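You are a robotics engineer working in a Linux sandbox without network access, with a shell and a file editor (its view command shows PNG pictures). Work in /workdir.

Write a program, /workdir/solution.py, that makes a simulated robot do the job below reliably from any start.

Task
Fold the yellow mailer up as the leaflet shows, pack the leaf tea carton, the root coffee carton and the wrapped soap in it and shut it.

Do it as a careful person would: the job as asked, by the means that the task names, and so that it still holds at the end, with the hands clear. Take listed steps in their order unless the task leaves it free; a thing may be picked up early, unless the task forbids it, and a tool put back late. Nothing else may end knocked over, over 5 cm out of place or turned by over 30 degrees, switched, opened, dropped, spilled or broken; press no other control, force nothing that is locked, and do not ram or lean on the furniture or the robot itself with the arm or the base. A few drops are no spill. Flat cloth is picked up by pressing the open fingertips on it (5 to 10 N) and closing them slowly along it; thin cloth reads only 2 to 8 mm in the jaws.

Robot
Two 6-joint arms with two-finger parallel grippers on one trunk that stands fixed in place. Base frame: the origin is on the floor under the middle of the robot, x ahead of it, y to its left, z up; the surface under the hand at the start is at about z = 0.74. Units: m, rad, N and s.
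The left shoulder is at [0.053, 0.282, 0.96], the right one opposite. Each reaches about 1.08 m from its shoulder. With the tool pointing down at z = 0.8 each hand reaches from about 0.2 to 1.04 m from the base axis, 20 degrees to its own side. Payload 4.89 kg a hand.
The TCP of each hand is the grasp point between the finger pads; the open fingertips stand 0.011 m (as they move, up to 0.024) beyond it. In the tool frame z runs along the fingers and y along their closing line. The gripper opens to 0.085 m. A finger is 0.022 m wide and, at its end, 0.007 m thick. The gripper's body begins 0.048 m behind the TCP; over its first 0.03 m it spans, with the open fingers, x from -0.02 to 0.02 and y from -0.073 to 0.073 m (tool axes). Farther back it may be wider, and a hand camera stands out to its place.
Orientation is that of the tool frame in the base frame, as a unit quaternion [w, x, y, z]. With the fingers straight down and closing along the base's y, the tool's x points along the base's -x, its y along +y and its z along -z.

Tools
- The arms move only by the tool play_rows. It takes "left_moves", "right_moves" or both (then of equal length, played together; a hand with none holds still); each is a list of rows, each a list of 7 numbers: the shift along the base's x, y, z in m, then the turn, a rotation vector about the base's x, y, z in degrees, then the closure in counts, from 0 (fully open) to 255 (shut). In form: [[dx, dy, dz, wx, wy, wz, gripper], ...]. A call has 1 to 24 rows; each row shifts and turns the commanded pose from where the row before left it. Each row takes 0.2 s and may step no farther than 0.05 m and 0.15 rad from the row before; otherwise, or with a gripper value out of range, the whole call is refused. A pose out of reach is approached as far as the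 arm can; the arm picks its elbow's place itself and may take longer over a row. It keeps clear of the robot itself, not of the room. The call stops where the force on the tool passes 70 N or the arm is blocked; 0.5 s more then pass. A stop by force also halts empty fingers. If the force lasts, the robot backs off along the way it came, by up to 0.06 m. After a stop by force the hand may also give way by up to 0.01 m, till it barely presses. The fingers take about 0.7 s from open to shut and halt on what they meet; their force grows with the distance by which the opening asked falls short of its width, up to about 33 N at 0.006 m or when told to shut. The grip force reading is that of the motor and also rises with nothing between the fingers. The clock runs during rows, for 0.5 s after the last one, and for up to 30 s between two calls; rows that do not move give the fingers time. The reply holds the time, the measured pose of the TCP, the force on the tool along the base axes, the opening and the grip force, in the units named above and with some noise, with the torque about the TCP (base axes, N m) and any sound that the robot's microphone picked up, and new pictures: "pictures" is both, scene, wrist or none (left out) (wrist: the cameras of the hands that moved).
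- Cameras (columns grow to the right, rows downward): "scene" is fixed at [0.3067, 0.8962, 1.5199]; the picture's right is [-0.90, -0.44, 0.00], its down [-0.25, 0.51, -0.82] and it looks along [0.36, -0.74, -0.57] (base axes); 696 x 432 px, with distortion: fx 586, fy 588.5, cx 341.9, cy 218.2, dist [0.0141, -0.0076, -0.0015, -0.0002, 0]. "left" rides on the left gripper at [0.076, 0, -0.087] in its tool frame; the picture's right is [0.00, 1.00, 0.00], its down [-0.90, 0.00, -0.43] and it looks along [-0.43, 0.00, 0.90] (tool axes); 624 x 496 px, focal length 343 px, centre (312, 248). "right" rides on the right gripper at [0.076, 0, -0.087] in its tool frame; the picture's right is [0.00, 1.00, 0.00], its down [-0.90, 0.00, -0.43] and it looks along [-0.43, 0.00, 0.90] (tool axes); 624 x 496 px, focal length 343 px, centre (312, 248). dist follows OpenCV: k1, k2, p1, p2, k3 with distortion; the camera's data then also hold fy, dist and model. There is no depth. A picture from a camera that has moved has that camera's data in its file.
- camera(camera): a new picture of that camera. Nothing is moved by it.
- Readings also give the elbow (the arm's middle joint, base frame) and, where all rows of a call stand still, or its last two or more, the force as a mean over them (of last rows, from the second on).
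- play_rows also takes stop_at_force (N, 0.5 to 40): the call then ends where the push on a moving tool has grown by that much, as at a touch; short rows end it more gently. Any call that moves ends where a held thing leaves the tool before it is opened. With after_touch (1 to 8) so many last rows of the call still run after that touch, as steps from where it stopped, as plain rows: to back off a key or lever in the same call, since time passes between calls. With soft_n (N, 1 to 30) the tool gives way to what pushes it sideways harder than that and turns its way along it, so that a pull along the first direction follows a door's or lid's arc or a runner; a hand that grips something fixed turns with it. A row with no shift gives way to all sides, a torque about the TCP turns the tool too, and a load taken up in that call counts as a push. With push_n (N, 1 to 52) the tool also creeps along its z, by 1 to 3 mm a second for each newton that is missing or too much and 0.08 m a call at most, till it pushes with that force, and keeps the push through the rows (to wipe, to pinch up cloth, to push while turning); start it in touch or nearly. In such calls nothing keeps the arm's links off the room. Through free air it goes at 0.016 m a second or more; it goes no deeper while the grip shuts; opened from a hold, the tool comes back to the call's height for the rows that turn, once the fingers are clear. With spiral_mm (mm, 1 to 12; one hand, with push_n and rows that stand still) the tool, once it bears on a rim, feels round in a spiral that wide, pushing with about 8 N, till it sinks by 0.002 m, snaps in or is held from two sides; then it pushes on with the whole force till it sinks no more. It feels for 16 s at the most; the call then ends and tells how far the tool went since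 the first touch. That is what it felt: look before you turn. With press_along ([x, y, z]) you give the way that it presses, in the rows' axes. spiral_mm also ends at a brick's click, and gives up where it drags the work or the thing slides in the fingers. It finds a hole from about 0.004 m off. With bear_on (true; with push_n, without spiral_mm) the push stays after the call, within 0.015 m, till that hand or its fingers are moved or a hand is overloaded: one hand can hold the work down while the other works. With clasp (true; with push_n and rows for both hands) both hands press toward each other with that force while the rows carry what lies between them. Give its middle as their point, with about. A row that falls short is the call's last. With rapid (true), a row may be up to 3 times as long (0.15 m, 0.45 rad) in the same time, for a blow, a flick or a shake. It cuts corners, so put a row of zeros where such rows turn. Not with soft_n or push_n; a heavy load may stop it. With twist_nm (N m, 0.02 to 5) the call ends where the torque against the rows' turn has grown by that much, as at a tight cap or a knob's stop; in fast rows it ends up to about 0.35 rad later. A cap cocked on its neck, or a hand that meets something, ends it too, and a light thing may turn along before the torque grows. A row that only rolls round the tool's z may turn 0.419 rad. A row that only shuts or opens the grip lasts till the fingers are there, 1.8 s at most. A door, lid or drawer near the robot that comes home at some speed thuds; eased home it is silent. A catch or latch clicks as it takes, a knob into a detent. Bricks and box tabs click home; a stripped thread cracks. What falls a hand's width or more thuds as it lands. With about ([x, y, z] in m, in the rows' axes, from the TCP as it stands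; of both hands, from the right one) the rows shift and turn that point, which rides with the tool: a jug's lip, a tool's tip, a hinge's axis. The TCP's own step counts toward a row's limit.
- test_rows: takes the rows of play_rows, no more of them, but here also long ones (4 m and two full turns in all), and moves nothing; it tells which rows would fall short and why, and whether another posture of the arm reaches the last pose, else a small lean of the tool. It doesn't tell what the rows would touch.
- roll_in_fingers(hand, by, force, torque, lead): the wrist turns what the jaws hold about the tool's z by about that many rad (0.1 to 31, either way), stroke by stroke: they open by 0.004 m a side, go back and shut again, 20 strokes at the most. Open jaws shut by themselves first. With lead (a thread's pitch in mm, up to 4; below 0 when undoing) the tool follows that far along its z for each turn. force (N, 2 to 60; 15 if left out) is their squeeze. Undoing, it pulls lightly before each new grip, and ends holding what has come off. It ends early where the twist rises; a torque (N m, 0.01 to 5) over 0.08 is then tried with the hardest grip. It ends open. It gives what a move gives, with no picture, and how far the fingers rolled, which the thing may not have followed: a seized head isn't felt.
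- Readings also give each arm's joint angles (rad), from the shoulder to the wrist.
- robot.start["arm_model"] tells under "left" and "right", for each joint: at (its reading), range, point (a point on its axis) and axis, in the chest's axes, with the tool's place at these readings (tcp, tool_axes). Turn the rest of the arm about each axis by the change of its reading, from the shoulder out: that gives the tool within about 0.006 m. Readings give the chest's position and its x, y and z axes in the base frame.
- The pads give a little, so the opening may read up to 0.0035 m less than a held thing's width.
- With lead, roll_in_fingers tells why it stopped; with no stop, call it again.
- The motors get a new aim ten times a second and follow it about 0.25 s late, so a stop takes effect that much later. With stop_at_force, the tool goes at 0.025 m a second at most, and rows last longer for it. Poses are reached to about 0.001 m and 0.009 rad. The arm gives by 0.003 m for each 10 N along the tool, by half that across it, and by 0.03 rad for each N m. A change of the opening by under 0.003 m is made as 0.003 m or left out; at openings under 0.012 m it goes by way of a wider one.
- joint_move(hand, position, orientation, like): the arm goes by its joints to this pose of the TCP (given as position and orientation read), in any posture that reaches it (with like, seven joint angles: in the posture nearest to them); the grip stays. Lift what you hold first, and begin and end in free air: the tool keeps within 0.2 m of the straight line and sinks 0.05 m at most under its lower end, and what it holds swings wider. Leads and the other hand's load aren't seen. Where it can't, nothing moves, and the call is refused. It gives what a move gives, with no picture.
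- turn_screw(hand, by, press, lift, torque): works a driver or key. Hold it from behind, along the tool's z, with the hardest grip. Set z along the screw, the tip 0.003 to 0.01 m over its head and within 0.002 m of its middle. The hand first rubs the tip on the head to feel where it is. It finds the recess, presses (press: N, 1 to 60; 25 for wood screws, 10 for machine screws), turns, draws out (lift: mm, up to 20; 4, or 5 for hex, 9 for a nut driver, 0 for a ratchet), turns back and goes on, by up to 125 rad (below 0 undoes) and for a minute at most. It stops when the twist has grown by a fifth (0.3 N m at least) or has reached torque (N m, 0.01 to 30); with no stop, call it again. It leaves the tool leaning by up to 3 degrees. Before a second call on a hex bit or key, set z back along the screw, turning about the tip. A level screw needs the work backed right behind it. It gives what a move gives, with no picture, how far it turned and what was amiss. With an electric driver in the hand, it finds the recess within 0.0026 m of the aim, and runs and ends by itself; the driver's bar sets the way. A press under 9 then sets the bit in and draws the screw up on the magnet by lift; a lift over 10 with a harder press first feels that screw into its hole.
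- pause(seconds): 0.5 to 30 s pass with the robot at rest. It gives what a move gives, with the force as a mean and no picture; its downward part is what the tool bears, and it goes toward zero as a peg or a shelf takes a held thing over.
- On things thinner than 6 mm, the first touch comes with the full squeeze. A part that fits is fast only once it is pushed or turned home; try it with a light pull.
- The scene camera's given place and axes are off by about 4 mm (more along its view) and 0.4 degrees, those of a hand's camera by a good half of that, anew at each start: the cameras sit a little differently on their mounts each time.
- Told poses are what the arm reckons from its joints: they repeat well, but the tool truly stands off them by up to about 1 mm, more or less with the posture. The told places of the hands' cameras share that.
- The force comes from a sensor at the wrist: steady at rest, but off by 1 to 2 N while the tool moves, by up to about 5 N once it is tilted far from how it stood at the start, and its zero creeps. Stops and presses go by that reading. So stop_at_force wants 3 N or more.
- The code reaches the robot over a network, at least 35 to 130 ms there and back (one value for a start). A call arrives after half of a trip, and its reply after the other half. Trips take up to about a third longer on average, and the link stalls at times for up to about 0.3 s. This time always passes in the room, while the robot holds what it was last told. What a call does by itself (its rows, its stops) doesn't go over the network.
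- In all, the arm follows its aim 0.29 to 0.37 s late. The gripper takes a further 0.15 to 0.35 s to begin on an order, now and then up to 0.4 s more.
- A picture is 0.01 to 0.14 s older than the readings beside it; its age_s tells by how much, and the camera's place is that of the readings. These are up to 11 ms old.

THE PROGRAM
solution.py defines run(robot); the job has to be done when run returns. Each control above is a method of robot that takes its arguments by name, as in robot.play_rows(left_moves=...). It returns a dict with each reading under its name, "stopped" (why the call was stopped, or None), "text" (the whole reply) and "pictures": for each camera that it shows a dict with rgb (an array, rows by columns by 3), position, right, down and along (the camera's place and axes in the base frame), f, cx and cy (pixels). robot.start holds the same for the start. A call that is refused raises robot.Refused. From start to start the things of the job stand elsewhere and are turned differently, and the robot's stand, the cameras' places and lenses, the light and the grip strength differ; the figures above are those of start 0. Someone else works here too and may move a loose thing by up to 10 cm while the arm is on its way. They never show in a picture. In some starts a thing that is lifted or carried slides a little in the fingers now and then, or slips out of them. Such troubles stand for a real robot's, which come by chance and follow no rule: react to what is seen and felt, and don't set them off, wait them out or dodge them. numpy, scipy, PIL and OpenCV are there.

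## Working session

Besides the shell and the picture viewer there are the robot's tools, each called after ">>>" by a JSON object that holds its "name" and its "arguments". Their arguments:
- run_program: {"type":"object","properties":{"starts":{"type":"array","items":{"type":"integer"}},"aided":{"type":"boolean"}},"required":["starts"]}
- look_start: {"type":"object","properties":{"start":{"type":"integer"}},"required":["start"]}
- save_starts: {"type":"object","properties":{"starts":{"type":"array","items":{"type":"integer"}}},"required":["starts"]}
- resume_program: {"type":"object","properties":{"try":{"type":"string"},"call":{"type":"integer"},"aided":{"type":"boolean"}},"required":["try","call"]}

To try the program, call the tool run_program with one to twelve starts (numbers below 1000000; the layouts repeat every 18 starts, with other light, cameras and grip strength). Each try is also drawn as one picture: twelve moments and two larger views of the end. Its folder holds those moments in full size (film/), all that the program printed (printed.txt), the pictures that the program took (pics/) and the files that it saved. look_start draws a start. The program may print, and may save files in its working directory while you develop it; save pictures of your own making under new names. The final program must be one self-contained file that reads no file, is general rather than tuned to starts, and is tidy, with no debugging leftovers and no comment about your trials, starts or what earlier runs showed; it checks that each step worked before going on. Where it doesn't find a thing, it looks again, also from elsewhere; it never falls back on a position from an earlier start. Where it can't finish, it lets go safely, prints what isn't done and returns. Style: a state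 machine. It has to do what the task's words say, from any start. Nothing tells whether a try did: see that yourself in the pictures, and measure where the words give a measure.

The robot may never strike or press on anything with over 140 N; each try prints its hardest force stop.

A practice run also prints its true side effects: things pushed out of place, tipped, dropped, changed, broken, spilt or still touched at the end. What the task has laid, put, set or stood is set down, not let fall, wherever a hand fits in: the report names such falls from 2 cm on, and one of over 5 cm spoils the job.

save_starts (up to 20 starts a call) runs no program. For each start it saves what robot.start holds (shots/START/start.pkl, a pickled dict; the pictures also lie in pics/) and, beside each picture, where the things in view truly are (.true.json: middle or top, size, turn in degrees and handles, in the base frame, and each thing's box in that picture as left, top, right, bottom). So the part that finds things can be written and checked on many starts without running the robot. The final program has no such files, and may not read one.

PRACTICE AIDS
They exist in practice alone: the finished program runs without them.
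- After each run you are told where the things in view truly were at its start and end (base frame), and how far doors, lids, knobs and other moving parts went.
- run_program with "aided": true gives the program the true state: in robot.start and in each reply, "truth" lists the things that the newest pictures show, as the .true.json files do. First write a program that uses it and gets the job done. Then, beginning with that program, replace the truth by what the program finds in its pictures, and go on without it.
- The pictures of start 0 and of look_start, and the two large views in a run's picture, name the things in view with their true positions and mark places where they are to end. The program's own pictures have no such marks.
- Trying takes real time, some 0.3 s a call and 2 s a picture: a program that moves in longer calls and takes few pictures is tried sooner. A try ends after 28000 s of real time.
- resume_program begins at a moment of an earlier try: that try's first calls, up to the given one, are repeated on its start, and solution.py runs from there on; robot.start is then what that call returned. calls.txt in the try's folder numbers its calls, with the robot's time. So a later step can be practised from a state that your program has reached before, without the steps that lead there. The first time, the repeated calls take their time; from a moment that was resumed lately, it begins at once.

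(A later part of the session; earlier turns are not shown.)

```bash
cd /workdir && sed -n 1,400p src/e_job.py
```

```text
# ---------------------------------------------------------------- the job

class State(Enum):
    SURVEY = "finding the mailer, the goods and the table's edge"
    MAKE_ROOM = "making room for the blank"
    BACK_WALL = "raising the back wall"
    FRONT_WALL = "raising the front wall"
    EARS = "folding the ears in"
    SIDE_WALLS = "rolling the side walls in"
    PACK = "packing the goods"
    WINGS = "folding the lid's wings"
    FLAP = "folding the tuck flap"
    SHUT = "shutting the lid"
    DONE = "done"


class Grasp(NamedTuple):
    hand: str
    pose: Pose      # in the frame of the good, as wide as the good is
    packable: bool  # whether the hand fits into the mailer with the good held so

    @property
    def heading(self):
        """The way that the fingers point, against the good's length."""
        return np.degrees(np.arctan2(self.pose.axes[1, 2], self.pose.axes[0, 2]))


TIPPING_DEPTH = 62      # table's edge to the base's middle when the front wall overhangs
OVERHANG_DEPTH = 24     # ... when the side panels overhang
SAFE_DEPTH = 75         # ... when the mailer stands wholly on the table
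OVER_GOODS = 32         # a good carried this high clears the others
OVER_WALLS = 80         # ... and the mailer's walls
DROP_X, DROP_U = 5, 30  # where a carton is set down in the mailer, with room for the fingers
SLOT_U = 57             # ... and where it is pushed to
MOST_HANDLINGS = 7      # of one good
MOST_SETBACKS = 6       # in one state
WORK_MIDDLE = vec(750, 0, 0)    # of the part of the table that is in reach
SURVEY_POSES = ((-15, 185, 270, -90), (20, 170, 110, -90), (-20, 230, 330, 0))   # x, u, z, spin
ENDS = {"front": -1, "back": 1}


class Job:
    """One method for each state. It returns when its step is seen to be done, and raises StepFailed if not.

    Flat card can't be picked off the table, so the blank is slid over the table's edge, where a finger gets under
    it. Creases spring back, so each one is overfolded and held. One hand holds the mailer while the other works.
    """

    def __init__(self, robot):
        self.hands, self.eyes, self.refused = Hands(robot), Eyes(robot), robot.Refused
        self.folds = {}         # crease angles, by panel
        self.locked = {"base"}  # the panels that can't fold any more
        self.goods = {}         # last seen places of the goods
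        self.views = []         # the views in which the mailer was last found
        self.edge = None        # frame on the table's front edge, x toward the table
        self.near = self.far = None     # the hand on the mailer's side of the robot, and the other one
        self.missed = {}        # where the last try at gripping a good failed
        self.load = None        # the good in a hand, and the grasp on it
        self.clicks_before = {}     # the clicks that had been heard before each side wall was begun
        self.finished = set()   # the parts of steps that need not be done again

    @property
    def place(self):
        return self.hands.frame

    def _unturned(self, pose):
        """A pose that goes with the mailer's position but not with its yaw."""
        return pose.seen_from(vec(0, 0, self.place[2]))

    # ---- finding the mailer

    def _fit_mailer(self, views, guess, folds):
        """Fit the mailer to the views from a guess, and adopt the result if it holds up."""
        loose = [name for name in ("back wall", "front wall") if name in folds]
        fit = fit_mailer(views, guess, folds, loose)
        place, folds = fit.values[:3], {**folds, **dict(zip(loose, fit.values[3:]))}
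        if fit.share < 0.12 or explained(views, mailer_faces(place, folds)) < 0.88:
            return False
        self.hands.frame, self.folds, self.views = place, folds, views
        return True

    def _track(self):
        """Correct the mailer's place, with the hands where they are."""
        if not self._fit_mailer(self.eyes.look(), self.place, self.folds):
            raise StepFailed("the mailer is not where it was")

    def _refind(self, views):
        """Find the mailer in the views, though it may have moved and its creases may stand otherwise than thought."""
        def guesses():
            yield search_mailer(views, self.folds, self.place, 160, 60), self.folds
            folds = measure_folds(views, self.place, self.folds, self.locked)
            for _ in range(2):
                place = search_mailer(views, folds, self.place, 160, 60)
                folds = measure_folds(views, place, folds, self.locked)
                yield place, folds

        return any(self._fit_mailer(views, *guess) for guess in guesses())

    def _observe(self):
        """Take both hands to their lookouts and find the mailer, from higher up if need be."""
        for rise in (0, 0, 120, 0):
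            before = self.place
            self.hands.move_both({hand: [self._unturned(lookout(s).shifted(z=rise))] for hand, s in SIDE.items()})
            views = self.eyes.look()
            settled = self._fit_mailer(views, before, self.folds) and np.linalg.norm(self.place - before) < 8
            if (settled or self._refind(views)) and not rise and np.linalg.norm(self.place - before) < 20:
                return
        raise StepFailed("the mailer is not to be found")

    def _angle(self, panel):
        self.folds[panel] = measure_fold(self.views, self.place, self.folds, panel)
        return self.folds[panel]

    def _confirm(self, expected, tolerance):
        """Look whether the creases stand at the expected angles."""
        self.folds.update(expected)
        self._observe()
        wrong = [f"the {panel} stands at {self.folds[panel]:.0f} degrees"
                 for panel, angle in expected.items() if abs(self._angle(panel) - angle) > tolerance]
        if wrong:
            raise StepFailed(" and ".join(wrong))

    # ---- holding and sliding the mailer

    def _press(self, poses, force):
        """Bear down with about force N a hand on what the fingertips touch at these poses."""
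        hands = self.hands
        hands.move_both({hand: [pose.shifted(z=25)] for hand, pose in poses.items()})
        hands.move_both({hand: [pose.shifted(z=12)] for hand, pose in poses.items()}, step=10)
        unloaded = {hand: hands.force(hand)[2] for hand in poses}
        hands.move_both({hand: [pose.shifted(z=-force / 4)] for hand, pose in poses.items()}, step=6)
        for _ in range(4):
            missing = {hand: force - (hands.force(hand)[2] - unloaded[hand]) for hand in poses}
            if max(missing.values()) < 0.2 * force:
                return
            hands.move_both({hand: [hands.pose(hand).shifted(z=-np.clip(missing[hand] / 3, 0, 4))] for hand in poses})
        raise StepFailed("the fingers find nothing to bear on")

    def _check_hold(self, hand, pose):
        self._track()
        if np.linalg.norm(self.hands.tip(hand) - pose.tip) > 9:
            raise StepFailed(f"the {hand} hand holds the mailer in the wrong place")

    def _hold_down(self, hand, pose, force):
        above = pose.shifted(x=-20, z=110)
        self.hands.move(hand, stand_by(SIDE[hand], pose.axes, pose.width), above)
        self._track()
        self._press({hand: pose}, force)
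        self._check_hold(hand, pose)

    def _pin_base(self, hand):
        """Hold the base with the shut fingers, which leaves room for the other hand."""
        self._hold_down(hand, pinning(SIDE[hand]), 25)

    def _lift_off(self, *holders):
        poses = {hand: self.hands.pose(hand) for hand in holders}
        self.hands.move_both({hand: [pose.shifted(z=15), pose.shifted(z=30), pose.shifted(x=-20, z=120),
                                     stand_by(SIDE[hand], pose.axes, pose.width)] for hand, pose in poses.items()})

    def _hold_side(self, hand, u):
        s = SIDE[hand]
        self.hands.move(hand, on_side_wall(s, u).shifted(y=s * 60, z=35))
        self._track()
        self._press({hand: on_side_wall(s, u)}, 24)
        self._check_hold(hand, on_side_wall(s, u))

    def _release_side(self, hand):
        pose = self.hands.pose(hand)
        self.hands.move(hand, pose.shifted(z=25), pose.shifted(y=SIDE[hand] * 80, z=45), step=20)

    def _at_depth(self, depth):
        """The place square to the table's edge and that far in from it, straight across from the present one."""
        across = seen_from(vec(*self.place[:2], 0), self.edge)[1]
        return vec(*placed(vec(depth, across, 0), self.edge)[:2], self.edge[2])

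    def _slide(self, depth, slack, skew):
        """Slide the mailer under the fingertips to that depth, within slack mm, and square within skew degrees."""
        def target():
            place = self._at_depth(depth)
            return place if len(grips) == 2 else vec(*place[:2], self.place[2])    # one fingertip can't turn it

        def arrived(slack=slack, skew=skew):
            return apart(target(), self.place) < slack and abs(wrap(target()[2] - self.place[2])) < skew

        hands = self.hands
        grips = {hand: on_base(5, s * 185, leaning(15), 0) for hand, s in SIDE.items()
                 if self.folds.get(f"{hand} outer wall", 0) < 15}
        if len(grips) < 2:
            hand = self.far if self.near in grips else self.near
            grips[hand] = pinning(SIDE[hand])
        for _ in range(3):
            if arrived():
                return
            hands.move_both({hand: [stand_by(SIDE[hand], grip.axes, 0), grip.shifted(x=-20, z=110)]
                             for hand, grip in grips.items()})
            self._track()
            self._press(grips, 11)
            for _ in range(4):
                goal = target()
                goal[2] = self.place[2] + np.clip(wrap(goal[2] - self.place[2]), -40, 40)
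                way = np.linspace(self.place, goal, 2 + int(abs(goal[2] - self.place[2]) / 3))[1:]
                hands.move_both({hand: [hands.pose(hand).placed(place).seen_from(self.place) for place in way]
                                 for hand in grips}, step=10)
                hands.frame = goal
                self._track()
                if arrived(2, 0.7) or abs(wrap(target()[2] - self.place[2])) > 10:
                    break
            self._lift_off(*grips)
            self._observe()
        if not arrived():
            raise StepFailed("the mailer does not slide to its place")

    def _square_box(self):
        """See to it that the folded box stands square and wholly on the table; it is shoved by a side wall."""
        hands, hand = self.hands, self.near
        grip = Pose(vec(-25, SIDE[hand] * 95, 45), leaning(15), 30)
        above, pinch = grip.shifted(x=-15, z=60), grip.opened(0)
        for _ in range(4):
            goal = self._at_depth(SAFE_DEPTH)
            goal[2] = self.place[2] + wrap(goal[2] - self.place[2])
            if apart(goal, self.place) < 14 and abs(goal[2] - self.place[2]) < 8:
                return
            hands.move(hand, stand_by(SIDE[hand], grip.axes, grip.width), above)
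            self._track()
            hands.move(hand, grip, pinch, pinch, pinch, pinch, step=15)
            way = np.linspace(self.place, goal, 7)[1:]
            hands.move(hand, *[pinch.placed(place).seen_from(self.place) for place in way], step=10, swing=3)
            hands.frame = goal
            hands.move(hand, grip, grip, grip, grip, above, stand_by(SIDE[hand], grip.axes, grip.width))
            self._observe()
        raise StepFailed("the box does not slide to its place")

    # ---- handling the goods

    def _feel_edge(self, hand):
        """A point of the table's front edge beside the blank, found by a light touch."""
        hands = self.hands
        for ahead in (-215, -265, -315):
            start = Pose(vec(ahead, SIDE[hand] * 265, -8), DOWN, 0)
            hands.move(hand, start.shifted(z=120), start.shifted(z=30))
            if hands.move(hand, start, step=6, touch=4):
                hands.move(hand, start.shifted(z=40))
                continue
            touched = hands.move(hand, start.shifted(x=200), step=9, touch=4)
            point = placed(hands.tip(hand) + vec(PAD_HALF, 0, 0), hands.frame)
            hands.move(hand, hands.pose(hand).shifted(x=-25), hands.pose(hand).shifted(x=-25, z=150))
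            if touched:
                return point
        raise StepFailed("the table's edge is not to be felt")

    def _in_mailer_frame(self, place):
        x, y, _ = seen_from(vec(*place[:2], 0), self.place)
        return vec(x, y, wrap(place[2] - self.place[2], 180))

    def _inside(self, place):
        x, y, _ = self._in_mailer_frame(place)
        return abs(x) < HALF_DEPTH and abs(y) < HALF_WIDTH

    def _side_of(self, place):
        return "left" if self._in_mailer_frame(place)[1] > 0 else "right"

    def _hand_for(self, place):
        return self.near if self._inside(place) else self._side_of(place)

    def _floor(self, place):
        return CARD if self._inside(place) else 0.0

    def _carry_height(self, place):
        return OVER_WALLS if self._inside(place) else OVER_GOODS

    def _on_good(self, pose, place, floor):
        """A pose given in the frame of a good at place and at that height, in the mailer's frame."""
        return pose.shifted(z=floor).placed(place).seen_from(self.place)

    def _make_way(self, *which):
        """Take each of these hands that is over the mailer back to its own side."""
        for hand in which:
            if SIDE[hand] * self.hands.pose(hand).tip[1] < 150:
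                self.hands.move(hand, self._unturned(overhead(SIDE[hand] * 260)))

    def _find_good(self, good):
        """Look for a good where it was last seen, then in and all round the mailer; returns its place."""
        last = self.goods.get(good)
        first = "left" if last is None else self._hand_for(last)
        looks = [(hand, overhead(SIDE[hand] * u, x)) for x, u in ((0, 260), (-80, 400)) for hand in (first, OTHER[first])]
        looks.insert(0 if last is not None and self._inside(last) else 2, (first, overhead(0, -15, 140)))
        views, place = [], None
        for hand, pose in looks:
            self._make_way(OTHER[hand])
            self.hands.move(hand, self._unturned(pose))
            views += self.eyes.look(hand)
            place = find_good(views[-1:], good, self.place, 500)
            if place is not None:
                break
        if place is None and last is not None:
            place = find_good(views, good, last, 70, least_score=POOR_MATCH)
        if place is None:
            raise StepFailed(f"the {good.name} is not to be found")
        self.goods[good] = place
        return place

    def _obstacles(self, good):
        """Points all over the mailer and the other goods, as far as they stand above the table."""
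        faces = mailer_faces(self.place, self.folds) + [
            face for other, place in self.goods.items() if other != good for face in other.faces(place, self._floor(place))]
        points = np.vstack([face.mean(0) + part * (face - face.mean(0)) for face in faces for part in (1, 0.6, 0.2)])
        return points[points[:, 2] > 2 * CARD]

    def _choose_grasp(self, good, place):
        """A grasp in reach and with room for the fingers, one to pack with if that can be; else None."""
        hand, obstacles = self._hand_for(place), seen_from(self._obstacles(good), self.place)
        for quarter, lean in ((0, 20), (90, 28), (0, 38), (90, 38), (0, 8)):
            width = good.length if quarter else good.width
            for heading in sorted(wrap(place[2] + quarter + vec(0, 180)), key=lambda h: abs(h + 15 * SIDE[hand])):
                spin = turn(z=heading - place[2])
                pose = Pose(spin @ vec(2, 0, 10), spin @ leaning(lean), width)
                there = self._on_good(pose, place, self._floor(place)).opened(min(width + 18, 85))
                if (abs(heading) < 130 and not there.strikes(obstacles)
                        and self.hands.reaches(hand, there.shifted(x=8, z=90), there.shifted(x=8))):
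                    return Grasp(hand, pose, lean == 20)
        return None

    def _still_there(self, good, hand):
        """Take a close look at a good, and correct its place. In the mailer the front wall blocks this view."""
        place = self.goods[good]
        closer = place if self._inside(place) else find_good(self.eyes.look(hand), good, place, 20, POOR_MATCH)
        if closer is None or apart(closer, place) > 15 or abs(wrap(closer[2] - place[2], 180)) > 10:
            return False
        self.goods[good] = vec(*closer[:2], place[2] + wrap(closer[2] - place[2], 180))
        return True

    def _grip(self, good, grasp):
        """Grip a good gently and lift it; tells whether that worked."""
        hands, hand, place = self.hands, grasp.hand, self.goods[good]
        floor, wide = self._floor(place), grasp.pose.opened(min(grasp.pose.width + 18, 85))
        self._make_way(OTHER[hand])
        above = self._on_good(wide, place, 90)
        if abs(above.tip[1]) < 220 and above.tip[0] < 150:      # turn the hand above the lid, not beside it
            hands.move(hand, hands.pose(hand).at_height(230), above.at_height(230))
        hands.move(hand, above, self._on_good(wide, place, 45))
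        if self._still_there(good, hand) and not hands.move(hand, self._on_good(wide, self.goods[good], floor),
                                                            step=6, touch=5):
            hands.move(hand, *[hands.pose(hand).opened(grasp.pose.width - 2.7)] * 2)
            if self._holds(grasp):
                self.load, hands.carrying = (good, grasp), True
                self._carry(hands.pose(hand).shifted(z=self._carry_height(place) - floor))
                return True
            hands.move(hand, *[hands.pose(hand).opened(wide.width)] * 3)
        hands.move(hand, self._on_good(wide, place, 130))
        return False

    def _pick(self, good):
        """One try at picking up a good where it was just found; tells whether it is now held.

        A good that lies awkwardly, so that there is no grasp or the last one failed right here, is drawn clear instead.
        """
        place, missed = self.goods[good], self.missed.pop(good, None)
        grasp = self._choose_grasp(good, place)
        if grasp is None or missed is not None and apart(place, missed) < 15:
            self._draw_clear(good)
        elif not self._grip(good, grasp):
            self.missed[good] = place
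        return self.load is not None

    def _draw_clear(self, good):
        """Draw a good to more open ground under a fingertip, which also lays one flat that leans or stands."""
        hands, place, obstacles = self.hands, self.goods[good], self._obstacles(good)
        hand, inside = self._side_of(place), self._inside(place)

        def openness(spot):
            to_edge = seen_from(spot, self.edge)[0]
            return min(apart(obstacles, spot).min(), to_edge, 90) - 0.3 * max(0, spot[0] - 800)

        spots = [vec(*place[:2], 0) + turn(z=way) @ vec(far, 0, 0) for way in range(0, 360, 15) for far in (30, 40, 50)]
        goal = max((spot for spot in spots if self._inside(spot) == inside), key=openness)
        start, end = (Pose(seen_from(vec(*spot[:2], 12), self.place), leaning(15), 0) for spot in (place, goal))
        start = start.toward(end, 5 / apart(place, goal))
        self._make_way(*HANDS)
        if inside:
            self._hold_side(OTHER[hand], 96)
        hands.move(hand, *[start.at_height(150)] * 3, start.at_height(80))
        if hands.move(hand, start, step=2.5, touch=4) and hands.tip(hand)[2] < HEIGHT - 4:
            hands.drag(hand, end, 6, 80)
        hands.move(hand, hands.pose(hand).at_height(140))
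        if inside:
            self._make_way(hand)
            self._release_side(OTHER[hand])
            self._observe()

    def _holds(self, grasp):
        return self.hands.grip(grasp.hand) > 1.2 and abs(self.hands.width(grasp.hand) - grasp.pose.width) < 4

    def _carry(self, *path, step=25, touch=None):
        """Move the held good along a path and feel whether it is still there."""
        (good, grasp), hands = self.load, self.hands
        width = hands.pose(grasp.hand).width
        try:
            touched = hands.move(grasp.hand, *[pose.opened(width) for pose in path], step=step, touch=touch)
```

```bash
cd /workdir && sed -n 400,780p src/e_job.py
```

```text
            touched = hands.move(grasp.hand, *[pose.opened(width) for pose in path], step=step, touch=touch)
            if self._holds(grasp):
                return touched
        except StepFailed:
            if self._holds(grasp):
                raise
        self.load, hands.carrying = None, False
        self.goods[good] = vec(*placed(hands.tip(grasp.hand), self.place)[:2], 0)
        raise StepFailed(f"the {good.name} slipped out of the fingers")

    def _carry_beside(self):
        """Bring the held good round the lid to the side of the mailer."""
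        s, lifted = SIDE[self.load[1].hand], self.hands.pose(self.load[1].hand)
        self._carry(lifted.shifted(y=s * max(0, 240 - s * lifted.tip[1])),
                    Pose(vec(-10, s * 240, lifted.tip[2]), leaning(np.degrees(np.arccos(-lifted.axes[2, 2]))), 0))

    def _lower(self, pose):
        """Lower the held good to pose, or till it rests on something: a touch counts once it is felt again."""
        for _ in range(5):
            height = self.hands.tip(self.load[1].hand)[2]
            if not self._carry(pose, step=8, touch=5) or self.hands.tip(self.load[1].hand)[2] > height - 4:
                return

    def _release(self):
        (good, grasp), hands = self.load, self.hands
        self.load, hands.carrying = None, False
        there = hands.pose(grasp.hand).opened(grasp.pose.width + 5)
        hands.move(grasp.hand, there, there, there, there.shifted(z=25), there.shifted(x=-10, z=90))

    def _set_down(self, place):
        """Carry the held good to place, lower it till it rests there, and let go."""
        (good, grasp), hands = self.load, self.hands
        here = hands.pose(grasp.hand)
        over, there = (self._on_good(grasp.pose, place, z) for z in (self._carry_height(place), self._floor(place)))
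        level = max(here.tip[2], over.tip[2])
        self._carry(here.at_height(level), over.at_height(level).shifted(x=-12), over.shifted(z=-8))
        self._lower(there)
        if hands.tip(grasp.hand)[2] > there.tip[2] + 25:
            self._carry(over)
            raise StepFailed(f"something is in the way of the {good.name}")
        self.goods[good] = place
        self._release()

    def _in_the_way(self, spot, clearance):
        """Whether the blank comes that close to a spot when it is slid out over the table's edge."""
        tipping, overhang = self._at_depth(TIPPING_DEPTH), self._at_depth(OVERHANG_DEPTH)
        way = np.vstack([np.linspace(self.place, tipping, 8), np.linspace(tipping, overhang, 3)])
        return min(apart(np.vstack(mailer_faces(place, {})), spot).min() for place in way) < clearance

    def _put_by(self):
        """Set the held good down lengthways, at the nearest spot in easy reach that is clear of everything."""
        good, grasp = self.load
        s = SIDE[grasp.hand]
        facing = -s if self.folds.get("back wall", 0) > 15 else s     # the hand leans over the blank only if that is flat
        yaw = min((0, 180), key=lambda yaw: abs(wrap(yaw + grasp.heading - 10 * facing)))
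        spots = placed(grid(np.arange(0, 221, 10), s * np.arange(220, 331, 10), 0), self._at_depth(TIPPING_DEPTH))
        others = [place for other, place in self.goods.items() if other != good]
        for spot in sorted(spots.reshape(-1, 3), key=lambda spot: apart(spot, self.goods[good])):
            if spot[0] < 860 and all(apart(spot, other) > 100 for other in others) and not self._in_the_way(spot, 55):
                return self._set_down(vec(*spot[:2], yaw))
        raise StepFailed(f"there is no room for the {good.name}")

    def _put_in(self):
        """Set the held good down in the mailer."""
        good, grasp = self.load
        self._track()
        self._carry(self.hands.pose(grasp.hand).shifted(y=-SIDE[grasp.hand] * 60))
        self._set_down(vec(*placed(vec(DROP_X, DROP_U * good.slot, 0), self.place)[:2], self.place[2] - grasp.heading))

    def _push_aside(self, good):
        """Push a carton that lies in the mailer toward its side wall with the flat of a finger, which squares it."""
        hands, hand = self.hands, self._hand_for(self.goods[good])
        x, y, yaw = self._in_mailer_frame(self.goods[good])
        touching = good.width / 2 + FINGER
        beside = Pose(vec(x + 2, y - good.slot * (touching + 8 + abs(yaw) / 3), 12), leaning(15), 0)
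        pushed = Pose(vec(DROP_X + 2, good.slot * (SLOT_U - touching), 12), leaning(15), 0)
        self._make_way(OTHER[hand])
        hands.move(hand, *[beside.shifted(x=-8, z=60)] * 3, beside.shifted(z=20))
        hands.move(hand, beside, pushed, step=6)
        hands.move(hand, pushed.shifted(y=-5 * good.slot), beside.shifted(x=-10, z=80))

    def _stowed(self, good):
        """Whether a good lies in the mailer, clear of where the flap and the wings come in."""
        x, y, _ = good.faces(self._in_mailer_frame(self.goods[good]))[0].T
        return -46 < x.min() and x.max() < 58 and np.abs(y).max() < 86

    def _pack_good(self, good):
        """Bring a good to its slot in the mailer; in the end any place in it that lets the lid shut will do."""
        for handlings in range(MOST_HANDLINGS + 1):
            x, y, yaw = self._in_mailer_frame(self._find_good(good))
            in_slot = good.slot * y > SLOT_U - 5 if good.slot else abs(y) < 15
            if handlings == MOST_HANDLINGS or in_slot and self._stowed(good):
                break
            if abs(x - DROP_X) < 12 and 10 < good.slot * y < SLOT_U - 3 and abs(yaw) < 25:
                self._push_aside(good)
            elif self._pick(good):
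                self._carry_beside()
                if self.load[1].packable:
                    self._put_in()
                else:
                    self._put_by()
        if not self._stowed(good):
            raise StepFailed(f"the {good.name} does not get to its place")

    def _clear_good(self, good):
        """See to it that a good is out of the blank's way, and lies so that it can be packed later."""
        for _ in range(MOST_HANDLINGS):
            grasp = self._choose_grasp(good, self.goods[good])
            if grasp and grasp.packable and not any(
                    self._in_the_way(point, 8) for point in good.faces(self.goods[good])[0][::3]):
                return
            if self._pick(good):
                self._put_by()
            self._find_good(good)
        raise StepFailed(f"the {good.name} does not get out of the way")

    def _once(self, step, part):
        """Do a part of a step, unless it was done before a setback."""
        if (step, part) not in self.finished:
            step(part)
            self.finished.add((step, part))

    # ---- the states

    def survey(self):
        hands, views = self.hands, self.eyes.look()
        for y in (0, 250, -250, None):
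            hands.frame = WORK_MIDDLE
            if self._fit_mailer(views, search_mailer(views, {}, WORK_MIDDLE, 440, 180), {}):
                break
            if y is None:
                raise StepFailed("the blank is not to be found")
            hands.move_both({hand: [overhead(y + s * 200, -70, 350)] for hand, s in SIDE.items()})
            views = self.eyes.look()
        rough = self.place
        hands.frame = vec(*rough[:2], 0)
        views = []
        for x, u, z, spin in SURVEY_POSES:
            hands.move_both({hand: [Pose(vec(x, s * u, z), turn(z=s * spin) @ DOWN, 85)] for hand, s in SIDE.items()})
            views += self.eyes.look(*(HANDS if spin else CAMERAS))
        place = self.eyes.learn(views, rough)
        left, right = (self._feel_edge(hand) for hand in HANDS)
        self.edge = vec(*right[:2], np.degrees(np.arctan2(right[0] - left[0], left[1] - right[1])))
        hands.frame = place
        self.near = "left" if place[1] > 0 else "right"
        self.far = OTHER[self.near]
        return State.MAKE_ROOM

    def make_room(self):
        for good in GOODS:
            self._find_good(good)
        for good in GOODS:
            self._clear_good(good)
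        self._observe()
        return State.BACK_WALL

    def back_wall(self):
        hands, near, far, s = self.hands, self.near, self.far, SIDE[self.near]
        self._slide(TIPPING_DEPTH, 2.5, 1.2)
        rod, tipper = Pose(vec(170, s * 78, 32), sideways(s, 25), 0), on_base(-100, 0, leaning(68), 85)
        hands.move_both({near: [rod.shifted(x=-40, y=s * 115, z=80), rod.shifted(y=s * 85, z=20)],
                         far: [stand_by(-s, leaning(40), 85), tipper.shifted(x=-10, z=110), tipper.shifted(z=40)]})
        self._track()
        hands.move_both({near: [rod.shifted(y=s * 82)], far: [tipper.shifted(z=7)]})
        hands.move(far, tipper.shifted(z=-16), step=4)
        hands.move(near, rod, step=20)
        hands.move(far, tipper.shifted(z=27), step=6)
        self._press({far: tipper.shifted(x=80)}, 28)

        def wall(angle, radius, u=65, dip=70):
            return behind_wall(1, angle, radius, s * u, sideways(s, dip))

        hands.move(near, *[behind_lid(s, angle) for angle in range(22, 128, 7)])
        hands.move(near, wall(135, 122, 78, 45), wall(135, 115, 70), wall(132, 60), wall(132, 48), step=10)
        hands.move(near, *[wall(angle, 48) for angle in range(138, 163, 6)])
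        hands.pause(4)
        hands.move(near, wall(150, 48), wall(140, 48), wall(132, 48), wall(132, 115, 70), wall(132, 122, 104, 45),
                   behind_lid(s, 126, 104), step=15)
        hands.move(near, *[behind_lid(s, angle, 104) for angle in range(120, 69, -10)],
                   behind_lid(s, 70, 194))
        hands.move(far, tipper.shifted(x=80, z=9), tipper.shifted(x=65, z=22), tipper.shifted(z=30),
                   tipper.shifted(x=-10, z=110), stand_by(-s, leaning(40), 85))
        self._confirm({"back wall": 89}, 14)
        return State.FRONT_WALL

    def front_wall(self):
        hands, near, far, s = self.hands, self.near, self.far, SIDE[self.far]
        self._slide(TIPPING_DEPTH, 6, 3)
        self._hold_down(near, on_base(19, -s * 35, leaning(12), 85), 28)

        def wall(angle):
            return behind_wall(-1, angle, 50, s * 55, leaning(60))

        below = Pose(vec(-100, s * 55, -30), leaning(60), 0)
        hands.move(far, stand_by(s, leaning(40), 0), below.shifted(x=-35, y=s * 40, z=130), below.shifted(x=-35, z=50),
                   below.shifted(x=-35), below, *[wall(angle) for angle in range(0, 163, 9)])
        hands.pause(4)
        hands.move(far, *[wall(angle) for angle in range(150, 69, -10)], below.shifted(x=-30, y=s * 25, z=90),
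                   below.shifted(x=-20, y=s * 120, z=150), stand_by(s, leaning(40), 0))
        self._lift_off(near)
        self._confirm({"front wall": 87}, 15)
        return State.EARS

    def ears(self):
        for hand in (self.far, self.near):
            self._once(self._fold_ears, hand)
        return State.SIDE_WALLS

    def _fold_ears(self, hand):
        hands, s = self.hands, SIDE[hand]
        self._slide(OVERHANG_DEPTH, 6, 4)
        self._pin_base(OTHER[hand])
        hands.move(hand, stand_by(s, splayed(s, 52, 8), 0), Pose(vec(-110, s * 190, 70), splayed(s, 52, 8), 0))
        for end in ENDS.values():
            way_in, way_out = ear_strokes(s, end)
            hands.move(hand, *way_in[:2])
            hands.move(hand, *way_in[2:], step=10)
            hands.pause(3)
            hands.move(hand, *way_out, *upright_stroke(s, end), step=22)
        hands.move(hand, lookout(s))
        self._lift_off(OTHER[hand])
        self._confirm({f"{hand} {end} ear": 88 for end in ENDS}, 25)

    def side_walls(self):
        for hand in (self.near, self.far):
            self._once(self._side_wall, hand)
        return State.PACK

    def _side_wall(self, hand):
        hands, s = self.hands, SIDE[hand]
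        clicks = self.clicks_before.setdefault(hand, hands.clicks)
        if self.folds.get(f"{hand} wall top", 0) + self.folds.get(f"{hand} inner wall", 0) < 50:
            self._slide(OVERHANG_DEPTH, 3.5, 1.2)
            raising, rolling = raise_side_stroke(s), roll_side_stroke(s, 10)
        else:
            raising, rolling = regain_side_stroke(s), roll_side_stroke(s, 120)
        self._pin_base(OTHER[hand])
        hands.move(hand, stand_by(s, leaning(40), 0), *raising, step=30)
        hands.move(hand, *rolling)
        self.folds.update(side_folds(hand, 90, 180))
        pinch = Pose(vec(ROLL_X, s * 95.2, 9), leaning(8), 0)
        self._pinch_wall(hand, pinch)
        hands.move(hand, *[pinch.opened(25)] * 3, pinch.shifted(x=-8, z=71).opened(25),
                   *[pinch.shifted(x=-8, z=69)] * 3)
        for height in (49, 46, 43, 40):
            if hands.clicks < clicks + 2:
                hands.move(hand, pinch.shifted(x=-8, y=-s * 1.2, z=height), step=4)
        hands.move(hand, pinch.shifted(x=-15, z=100), stand_by(s, leaning(8), 0))
        self._lift_off(OTHER[hand])
        self._confirm({f"{hand} outer wall": 90}, 8)
        if hands.clicks == clicks:
            raise StepFailed(f"the tabs of the {hand} wall did not click home")
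        square = {**side_folds(hand, 90, 180), **{f"{hand} {end} ear": 90 for end in ENDS}}
        self.folds.update(square)
        self.locked.update(square)

    def _pinch_wall(self, hand, pinch):
        """Squeeze the inner wall against the outer one. Lifting and rocking ease its tabs across the base."""
        hands, s = self.hands, SIDE[hand]
        eased = pinch.shifted(z=7)
        for _ in range(3):
            hands.move(hand, *[pinch.shifted(y=-s * 7.2).opened(26)] * 2, *[pinch] * 3, eased, step=2)
            if hands.width(hand) > 4 * CARD:
                hands.move(hand, eased._replace(axes=splayed(s, 8, 8)), eased, swing=2)
            if hands.width(hand) < 4 * CARD:
                return
        raise StepFailed(f"the {hand} inner wall is wedged")

    def pack(self):
        self._square_box()
        for good in GOODS:
            self._once(self._pack_good, good)
        for good in GOODS:
            self._find_good(good)
            if not self._stowed(good):
                self.finished.discard((self._pack_good, good))
                raise StepFailed(f"the {good.name} has shifted in the mailer")
        self._make_way(*HANDS)
        self._observe()
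        return State.WINGS

    def wings(self):
        for hand in (self.far, self.near):
            self._once(self._fold_wing, hand)
        return State.FLAP

    def _fold_wing(self, hand):
        hands, s = self.hands, SIDE[hand]
        self._square_box()
        self._hold_down(OTHER[hand], on_front_wall(), 28)
        hands.move(hand, on_wing(s, 0).shifted(x=22, y=s * 55), on_wing(s, 0).shifted(x=22))
        hands.move(hand, *[on_wing(s, angle) for angle in (*range(0, 111, 10), *range(115, 161, 5), 160, 160)], step=10)
        hands.pause(3)
        hands.move(hand, *[on_wing(s, angle) for angle in range(155, 79, -5)], on_wing(s, 80).shifted(y=s * 80), step=20)
        self._lift_off(OTHER[hand])
        self._confirm({f"{hand} wing": 92}, 22)

    def flap(self):
        hands, hand, s = self.hands, self.near, SIDE[self.near]
        self._square_box()
        self._hold_side(self.far, 90)
        start = max(0, self.folds.get("flap", 0))
        above = on_flap(s, start, 85, 45)
        hands.move(hand, above.shifted(x=-50, y=s * 170), above, on_flap(s, start, 25, 45))
        hands.move(hand, *[on_flap(s, start, 25, width) for width in (30, 15, 0, 0, 0)])
        if hands.width(hand) < 1.5:
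            raise StepFailed("the flap is not between the fingers")
        hands.move(hand, *[on_flap(s, angle, 25, 0) for angle in range(5, 86, 5) if angle > start or angle == 85])
        hands.pause(2)
        hands.move(hand, *[on_flap(s, angle, 25, 0) for angle in range(80, 49, -5)],
                   *[on_flap(s, 50, 25, width) for width in (15, 30, 30, 30)], on_flap(s, 50, 85, 30),
                   on_flap(s, 50, 85, 30).shifted(y=s * 190))
        self._release_side(self.far)
        self._confirm({"flap": 46}, 20)
        return State.SHUT

    def shut(self):
        hands, hand, s = self.hands, self.near, SIDE[self.near]
        self._hold_side(self.far, 96)
        closing = [astride_flap(s, rise) for rise in np.linspace(np.clip(90 - self.folds.get("lid", 0), 24, 90), 24, 23)]
        above = closing[0].shifted(z=35)
        hands.move(hand, above.shifted(x=-50, y=s * 190), above)
        hands.move(hand, *closing, step=10)
        hands.move(hand, on_lid(s, 22, 28, 50), on_lid(s, 18, 15), *[on_lid(s, rise) for rise in (10, 7, 4, 2, 0)],
                   on_lid(s, 0).shifted(z=-4))
        hands.pause(4)
        hands.move(hand, on_lid(s, 0).shifted(z=30), on_lid(s, 0).shifted(y=s * 100, z=110))
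        self._release_side(self.far)
        self.folds["flap"] = 90
        self._confirm({"lid": 90}, 7)
        return State.DONE

    # ---- after a failure

    def let_go(self):
        """Set down what a hand holds and take both hands off the work, as far as that can be done."""
        hands = self.hands
        with suppress(StepFailed, self.refused):
            if self.load:
                self._carry_beside()
                self._put_by()
        with suppress(StepFailed, self.refused):
            if self.load:
                self._lower(hands.pose(self.load[1].hand).at_height(10))
                self._release()
        self.load, hands.carrying = None, False
        for hand in sorted(HANDS, key=lambda hand: hands.force(hand)[2]):
            pose = hands.pose(hand)
            with suppress(StepFailed, self.refused):
                if pose.tip[2] < (140 if SIDE[hand] * pose.tip[1] > 200 else 240):
                    opened = pose.opened(max(pose.width, 20))
                    clear = opened.shifted(*(vec(0, 0, 12) - 90 * pose.axes[:, 2]))
                    hands.move(hand, opened, opened, opened.shifted(z=12), clear,
                               clear.at_height(max(180, clear.tip[2])), step=20)
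            with suppress(StepFailed, self.refused):
                hands.move(hand, self._unturned(overhead(SIDE[hand] * 260)))

    def take_stock(self):
        """Find the mailer and measure its creases anew."""
        self._observe()
        self.folds = measure_folds(self.views, self.place, self.folds, self.locked)


def run(robot):
    job, state, setbacks = Job(robot), State.SURVEY, 0
    while state is not State.DONE and setbacks < MOST_SETBACKS:
        try:
            if setbacks and state is not State.SURVEY:
                job.take_stock()
            state, setbacks = getattr(job, state.name.lower())(), 0
        except (StepFailed, robot.Refused) as trouble:
            print(f"Setback while {state.value}: {trouble}.")
            setbacks += 1
            job.let_go()
    undone = [step.value for step in list(State)[list(State).index(state):-1]]
    print(f"Not done: {'; '.join(undone)}." if undone else "The mailer is folded, packed and shut.")
```

```bash
cd /workdir && cat dev/rl.py && cat dev/debug.py && cat dev/extra.py && cat dev/sum.sh && cat dev/ed.py
```

```text
# load a debug run: R=load('33_20'); R.view(i); R.fits
import glob,pickle,json,sys
exec(''.join(open(f).read() for f in sorted(glob.glob('/workdir/src/*.py'))))
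np.set_printoptions(precision=2,suppress=True,linewidth=200)
class load:
    def __init__(s,name):
        a=str(name).split('_'); s.dir=glob.glob(f'/workdir/runs/{int(a[0]):03d}_start'+(a[1] if a[1:] else '*'))[0]
        d=pickle.load(open(s.dir+'/data.pkl','rb')); s.__dict__.update(d); s.files=sorted(glob.glob(s.dir+'/pics/*.png'),key=lambda f:int(f.split('/')[-1].split('_')[0])); s.sums=None
    def file(s,i):
        if s.sums is None: s.sums={int(cv2.imread(f).sum()):f for f in s.files}
        return s.sums[s.meta[i]['sum']]
    def view(s,i):
        m=dict(s.meta[i]); m['rgb']=cv2.imread(s.file(i))[...,::-1]; c=m['camera']; return View(c,m,s.mounts[c],s.table[c])
def show(ims,h=330,W=1400,out='/workdir/tmp/a.png'):
    ims=[cv2.resize(im,(int(im.shape[1]*h/im.shape[0]),h),interpolation=cv2.INTER_AREA) for im in ims]; rows=[[]]
    for im in ims:
        if sum(i.shape[1] for i in rows[-1])+im.shape[1]>W: rows.append([])
        rows[-1].append(im)
    rows=[np.hstack(r) for r in rows]; w=max(r.shape[1] for r in rows)
    cv2.imwrite(out,np.vstack([np.pad(r,((0,0),(0,w-r.shape[1]),(0,0))) for r in rows])[...,::-1])
def draw(v,place,folds,crop=True):
    im=np.ascontiguousarray(v.picture['rgb']).copy(); F=mailer_faces(place,folds)
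    c,_=cv2.findContours(v.yellow.astype(np.uint8),cv2.RETR_LIST,cv2.CHAIN_APPROX_NONE); cv2.drawContours(im,c,-1,(0,0,255),1)
    c,_=cv2.findContours(v.cover(F),cv2.RETR_LIST,cv2.CHAIN_APPROX_NONE); cv2.drawContours(im,c,-1,(255,0,0),1)
    ys,xs=np.nonzero(v.cover(F))
    return im[max(0,ys.min()-15):ys.max()+15,max(0,xs.min()-15):xs.max()+15] if crop and len(ys) else im


# ================================================================ DEBUG LAYER
import pickle, glob, traceback, sys
np.set_printoptions(precision=1,suppress=True,linewidth=200)
class Spy:
    def __init__(s,robot):
        s.r=robot; s.start=robot.start; s.Refused=robot.Refused; s.T={}; s.meta=[]; s.clock=robot.start['clock']; s.n=0; s.f=open('log.txt','w'); s.fits=[]; s.states={}
    def log(s,*a): print(f'{s.clock:.0f}s #{s.n}',*a,file=s.f,flush=True)
    def __getattr__(s,name):
        def call(**k):
            r=getattr(s.r,name)(**k); s.n+=1; s.clock=r.get('clock',s.clock)
            if name in('play_rows','pause'):
                s.T={}; st=[f for f in traceback.extract_stack() if 'solution' in f.filename and not f.name.startswith(('move','call','pause','wrapped'))][-1]
                odd=[l for l in r['text'].split('\n') if not (l.startswith(('clock','left_','right_','chest','stops so')) or 'joints allow' in l)]
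                H=s.job.hands; old=H.reply; H.reply=r
                s.log('  mv',f'{st.name}:{st.lineno}',*[f'{h[0].upper()}{H.tip(h)} F{H.force(h)} w{H.width(h):.1f}'+(f" g{r[h+'_gripper_force']}" if r[h+'_gripper_force']>2 else '') for h in HANDS if h+'_moves' in k or name=='pause'],*['!!'+o[:110] for o in odd]); H.reply=old
            if name=='camera':
                p=r['pictures'][k['camera']]; p['id']=len(s.meta)
                s.meta.append(dict({a:b for a,b in p.items() if a!='rgb'},camera=k['camera'],sum=int(p['rgb'].sum()),truth=r.get('truth'),text=r['text']))
                for t in r.get('truth') or []: s.T[t['name'].replace('yellow mailer ','').replace('lid wing','wing').replace('tuck ','')]=t
            return r
        return call
    def true_place(s):
        T=s.T; ref={'front wall':(-54,0),'back wall':(54,0),'left outer wall':(0,98.3),'right outer wall':(0,-98.3)}
        ab=[(p,T[n]['pivot'][:2]) for n,p in ref.items() if n in T]+([((0,0),T['yellow mailer']['centre'][:2])] if 'yellow mailer' in T else [])
        if len(ab)<2: return vec(*np.array(ab[0][1])*1000,T['yellow mailer']['yaw']+90) if 'yellow mailer' in T else vec(np.nan,np.nan,np.nan)
        a=np.array([x[0] for x in ab]); b=np.array([x[1] for x in ab])*1000; da=a-a.mean(0); db=b-b.mean(0)
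        th=np.degrees(np.arctan2((da[:,0]*db[:,1]-da[:,1]*db[:,0]).sum(),(da*db).sum()))
        if 'yellow mailer' in T: t0=T['yellow mailer']['yaw']+90; th=np.clip(th,t0-.5,t0+.5)
        return vec(*(b.mean(0)-turn(z=th)[:2,:2]@a.mean(0)),th)
    def dump(s):
        j=s.job; pickle.dump(dict(meta=s.meta,fits=s.fits,mounts=j.eyes.mounts,table=j.eyes.table_rgb),open('data.pkl','wb')); pickle.dump(s.states,open('jobstate.pkl','wb'))
    def key(s,r): return (round(r['clock'],1),)+tuple(np.round(r['left_position'],2))+tuple(np.round(r['right_position'],2))
_run=run
def run(robot):
    S=Spy(robot); skip=[]
    def patch(cls,name,fn):
        old=getattr(cls,name)
        def wrapped(*a,**k): return fn(old,*a,**k)
        setattr(cls,name,wrapped)
    def init(old,j,r):
        old(j,r); S.job=j
        if robot.start['clock']>0:
            for f in sorted(glob.glob('/workdir/runs/*/jobstate.pkl')):
                d=pickle.load(open(f,'rb')).get(S.key(robot.start))
                if d:
                    j.__dict__.update(d['job']); j.goods={g:d['goods'][g.name] for g in GOODS if g.name in d['goods']}; j.hands.frame=d['frame']; j.hands.aim={h:Pose(*p) for h,p in d['aim'].items()}
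                    j.eyes.mounts,j.eyes.table_rgb=d['eyes']; skip[:]=d['done']; S.n=d['n']
            print('restored',skip[-1:])
    patch(Job,'__init__',init)
    g=globals(); fm=g['fit_mailer']; fg=g['find_good']; mf=g['measure_fold']
    def caller(): return '/'.join(f.name for f in traceback.extract_stack() if 'solution' in f.filename and f.name in Job.__dict__ and f.name!='_fit_mailer')
    def fit_mailer_(views,place,folds,loose=()):
        f=fm(views,place,folds,loose); t=S.true_place()
        S.fits.append(('fit',caller(),[v.picture['id'] for v in views],np.array(place),dict(folds),list(loose),t))
        S.log('FIT',caller(),f.values[:3],'err',f.values[:3]-t,f'share {f.share:.2f}','moved',f.values[:3]-place,*[f"{n}={v:.0f}({S.T.get(n,{}).get('now')})" for n,v in zip(loose,f.values[3:])]); return f
    def find_good_(views,good,middle,span,least_score=1.32):
        floor=0; p=fg(views,good,middle,span,least_score); t=S.T.get(good.name); t=t and vec(*np.array(t['centre'][:2])*1000,t['yaw'])
        S.fits.append(('good',caller(),[v.picture['id'] for v in views],good.name,np.array(middle),span,floor,t))
        S.log('GOOD',caller().split('/')[-1],good.name.split()[1],p,'local',None if p is None else S.job._in_mailer_frame(p),f'score {S.score:.2f}','z',S.T.get(good.name,{}).get('centre',[0,0,0])[2],'err',None if p is None or t is None else vec(*(p-t)[:2],wrap(p[2]-t[2],180))); return p
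    def measure_fold_(views,place,folds,name):
        a=mf(views,place,folds,name); S.log('FOLD',name,a,'true',S.T.get(name,{}).get('now'))
        S.fits.append(('fold',caller(),[v.picture['id'] for v in views],np.array(place),dict(folds),name,S.T.get(name,{}).get('now'))); return a
    sg=g['spot_good']; ex=g['explained']
    def spot_good_(*a): r=sg(*a); S.score=r[0]; return r
    def explained_(*a):
        e=ex(*a)
        if e<0.95: S.log('EXPLAINED',round(e,3))
        return e
    g.update(spot_good=spot_good_,explained=explained_,fit_mailer=fit_mailer_,find_good=find_good_,measure_fold=measure_fold_)
    def note(old,H,r): old(H,r); S.last=S.n
    patch(Hands,'_note',note)
    for st in State:
        def state(old,j,st=st):
            if st.name in skip: return list(State)[list(State).index(st)+1]
            try: out=old(j)
            except StepFailed as e:
                S.log('FAILED',st.name,e)
                if STOP_ON_FAIL: j.eyes.look(); raise SystemExit
                raise
            S.log('DONE',st.name,'resume at',S.last,' '.join(f"{''.join(w[0] for w in n.split()).upper()}={t['now']:.0f}" for n,t in sorted(S.T.items()) if n in PANELS and abs(t.get('now',0))>1))
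            import copy
            S.states[S.key(j.hands.reply)]=copy.deepcopy(dict(job={k:v for k,v in j.__dict__.items() if k not in('hands','eyes','views','goods','finished','missed')},goods={g.name:p for g,p in j.goods.items()},frame=j.hands.frame,aim={h:tuple(p) for h,p in j.hands.aim.items()},eyes=(j.eyes.mounts,j.eyes.table_rgb),done=[s.name for s in list(State)[:list(State).index(st)+1]],n=S.last)); S.dump()
            if st.name==STOP_AFTER: raise SystemExit
            return out
        if hasattr(Job,st.name.lower()): patch(Job,st.name.lower(),state)
    def experiment():
        j=Job(S); st=robot.start
        for f in sorted(glob.glob('/workdir/runs/*/calls.txt')):   # find the try that this moment belongs to
            d=f[:-9]
            try:
                D=pickle.load(open(d+'data.pkl','rb')); J=list(pickle.load(open(d+'jobstate.pkl','rb')).items())
            except Exception: continue
            sc=[m for m in D['meta'] if m['camera']=='scene']
            if 'cam' not in S.__dict__: S.cam=j.eyes.look('scene')[0].picture['position']
            J=[v for k,v in J if k[0]<=st['clock']+1]
            if sc and J and np.allclose(sc[0]['position'],S.cam,atol=1e-4): got=J[-1]
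        j.__dict__.update(got['job']); j.goods={g:got['goods'][g.name] for g in GOODS}; j.eyes.mounts,j.eyes.table_rgb=got['eyes']
        j.eyes.look(); j.hands.frame=S.true_place(); j.folds.update({n:t['now'] for n,t in S.T.items() if n in PANELS and abs(t['now'])>2}); j._fit_mailer(j.eyes.look(),j.place,0.2)
        def angles(tag,*names,cams=CAMERAS):
            j.eyes.look(*cams); H=j.hands
            print(tag,*[f"{''.join(w[0] for w in n.split()).upper()}={S.T[n]['now']:.0f}" for n in names if n in S.T],'|',*[f'{h[0].upper()}{H.tip(h)} F{H.force(h).round()} w{H.width(h):.1f}'.replace('  ',' ') for h in HANDS],file=S.out,flush=True)
        S.out=open('out.txt','w'); EXPERIMENT(j,S,angles)
    try: experiment() if 'EXPERIMENT' in g else _run(S)
    except SystemExit: pass
    finally: S.dump()
MOST_SETBACKS=4
_shut=Job.shut
def shut_(j):
    out=_shut(j); S=j.hands.robot; a={n:S.T[n]['now'] for n in('lid','flap','front wall','back wall') if n in S.T}
    j.hands.pause(30); j.eyes.look(); S.log('CREEP',a,{n:S.T[n]['now'] for n in a if n in S.T}); return out
Job.shut=shut_
#!/bin/bash
# sum.sh RUN : failures and last state of each start
for d in /workdir/runs/$(printf %03d $1)_start*; do echo "== ${d##*/}"; grep -h "FAILED" $d/log.txt | cut -c1-170; grep -h "DONE" $d/log.txt | tail -${2:-1} | cut -c1-190; done
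def sub(f,a,b,n=1):
    f=F(f); s=open(f).read(); assert s.count(a)>=1,(f,a); assert n!=1 or s.count(a)==1,(f,a,s.count(a)); open(f,'w').write(s.replace(a,b))
def between(f,a,b,new):
    f=F(f); s=open(f).read(); i=s.index(a); j=s.index(b,i+1) if b else len(s); open(f,'w').write(s[:i]+new+s[j:])
def F(f):
    import glob
    return glob.glob(f'/workdir/src/{f}_*.py')[0] if len(f)==1 else f
```

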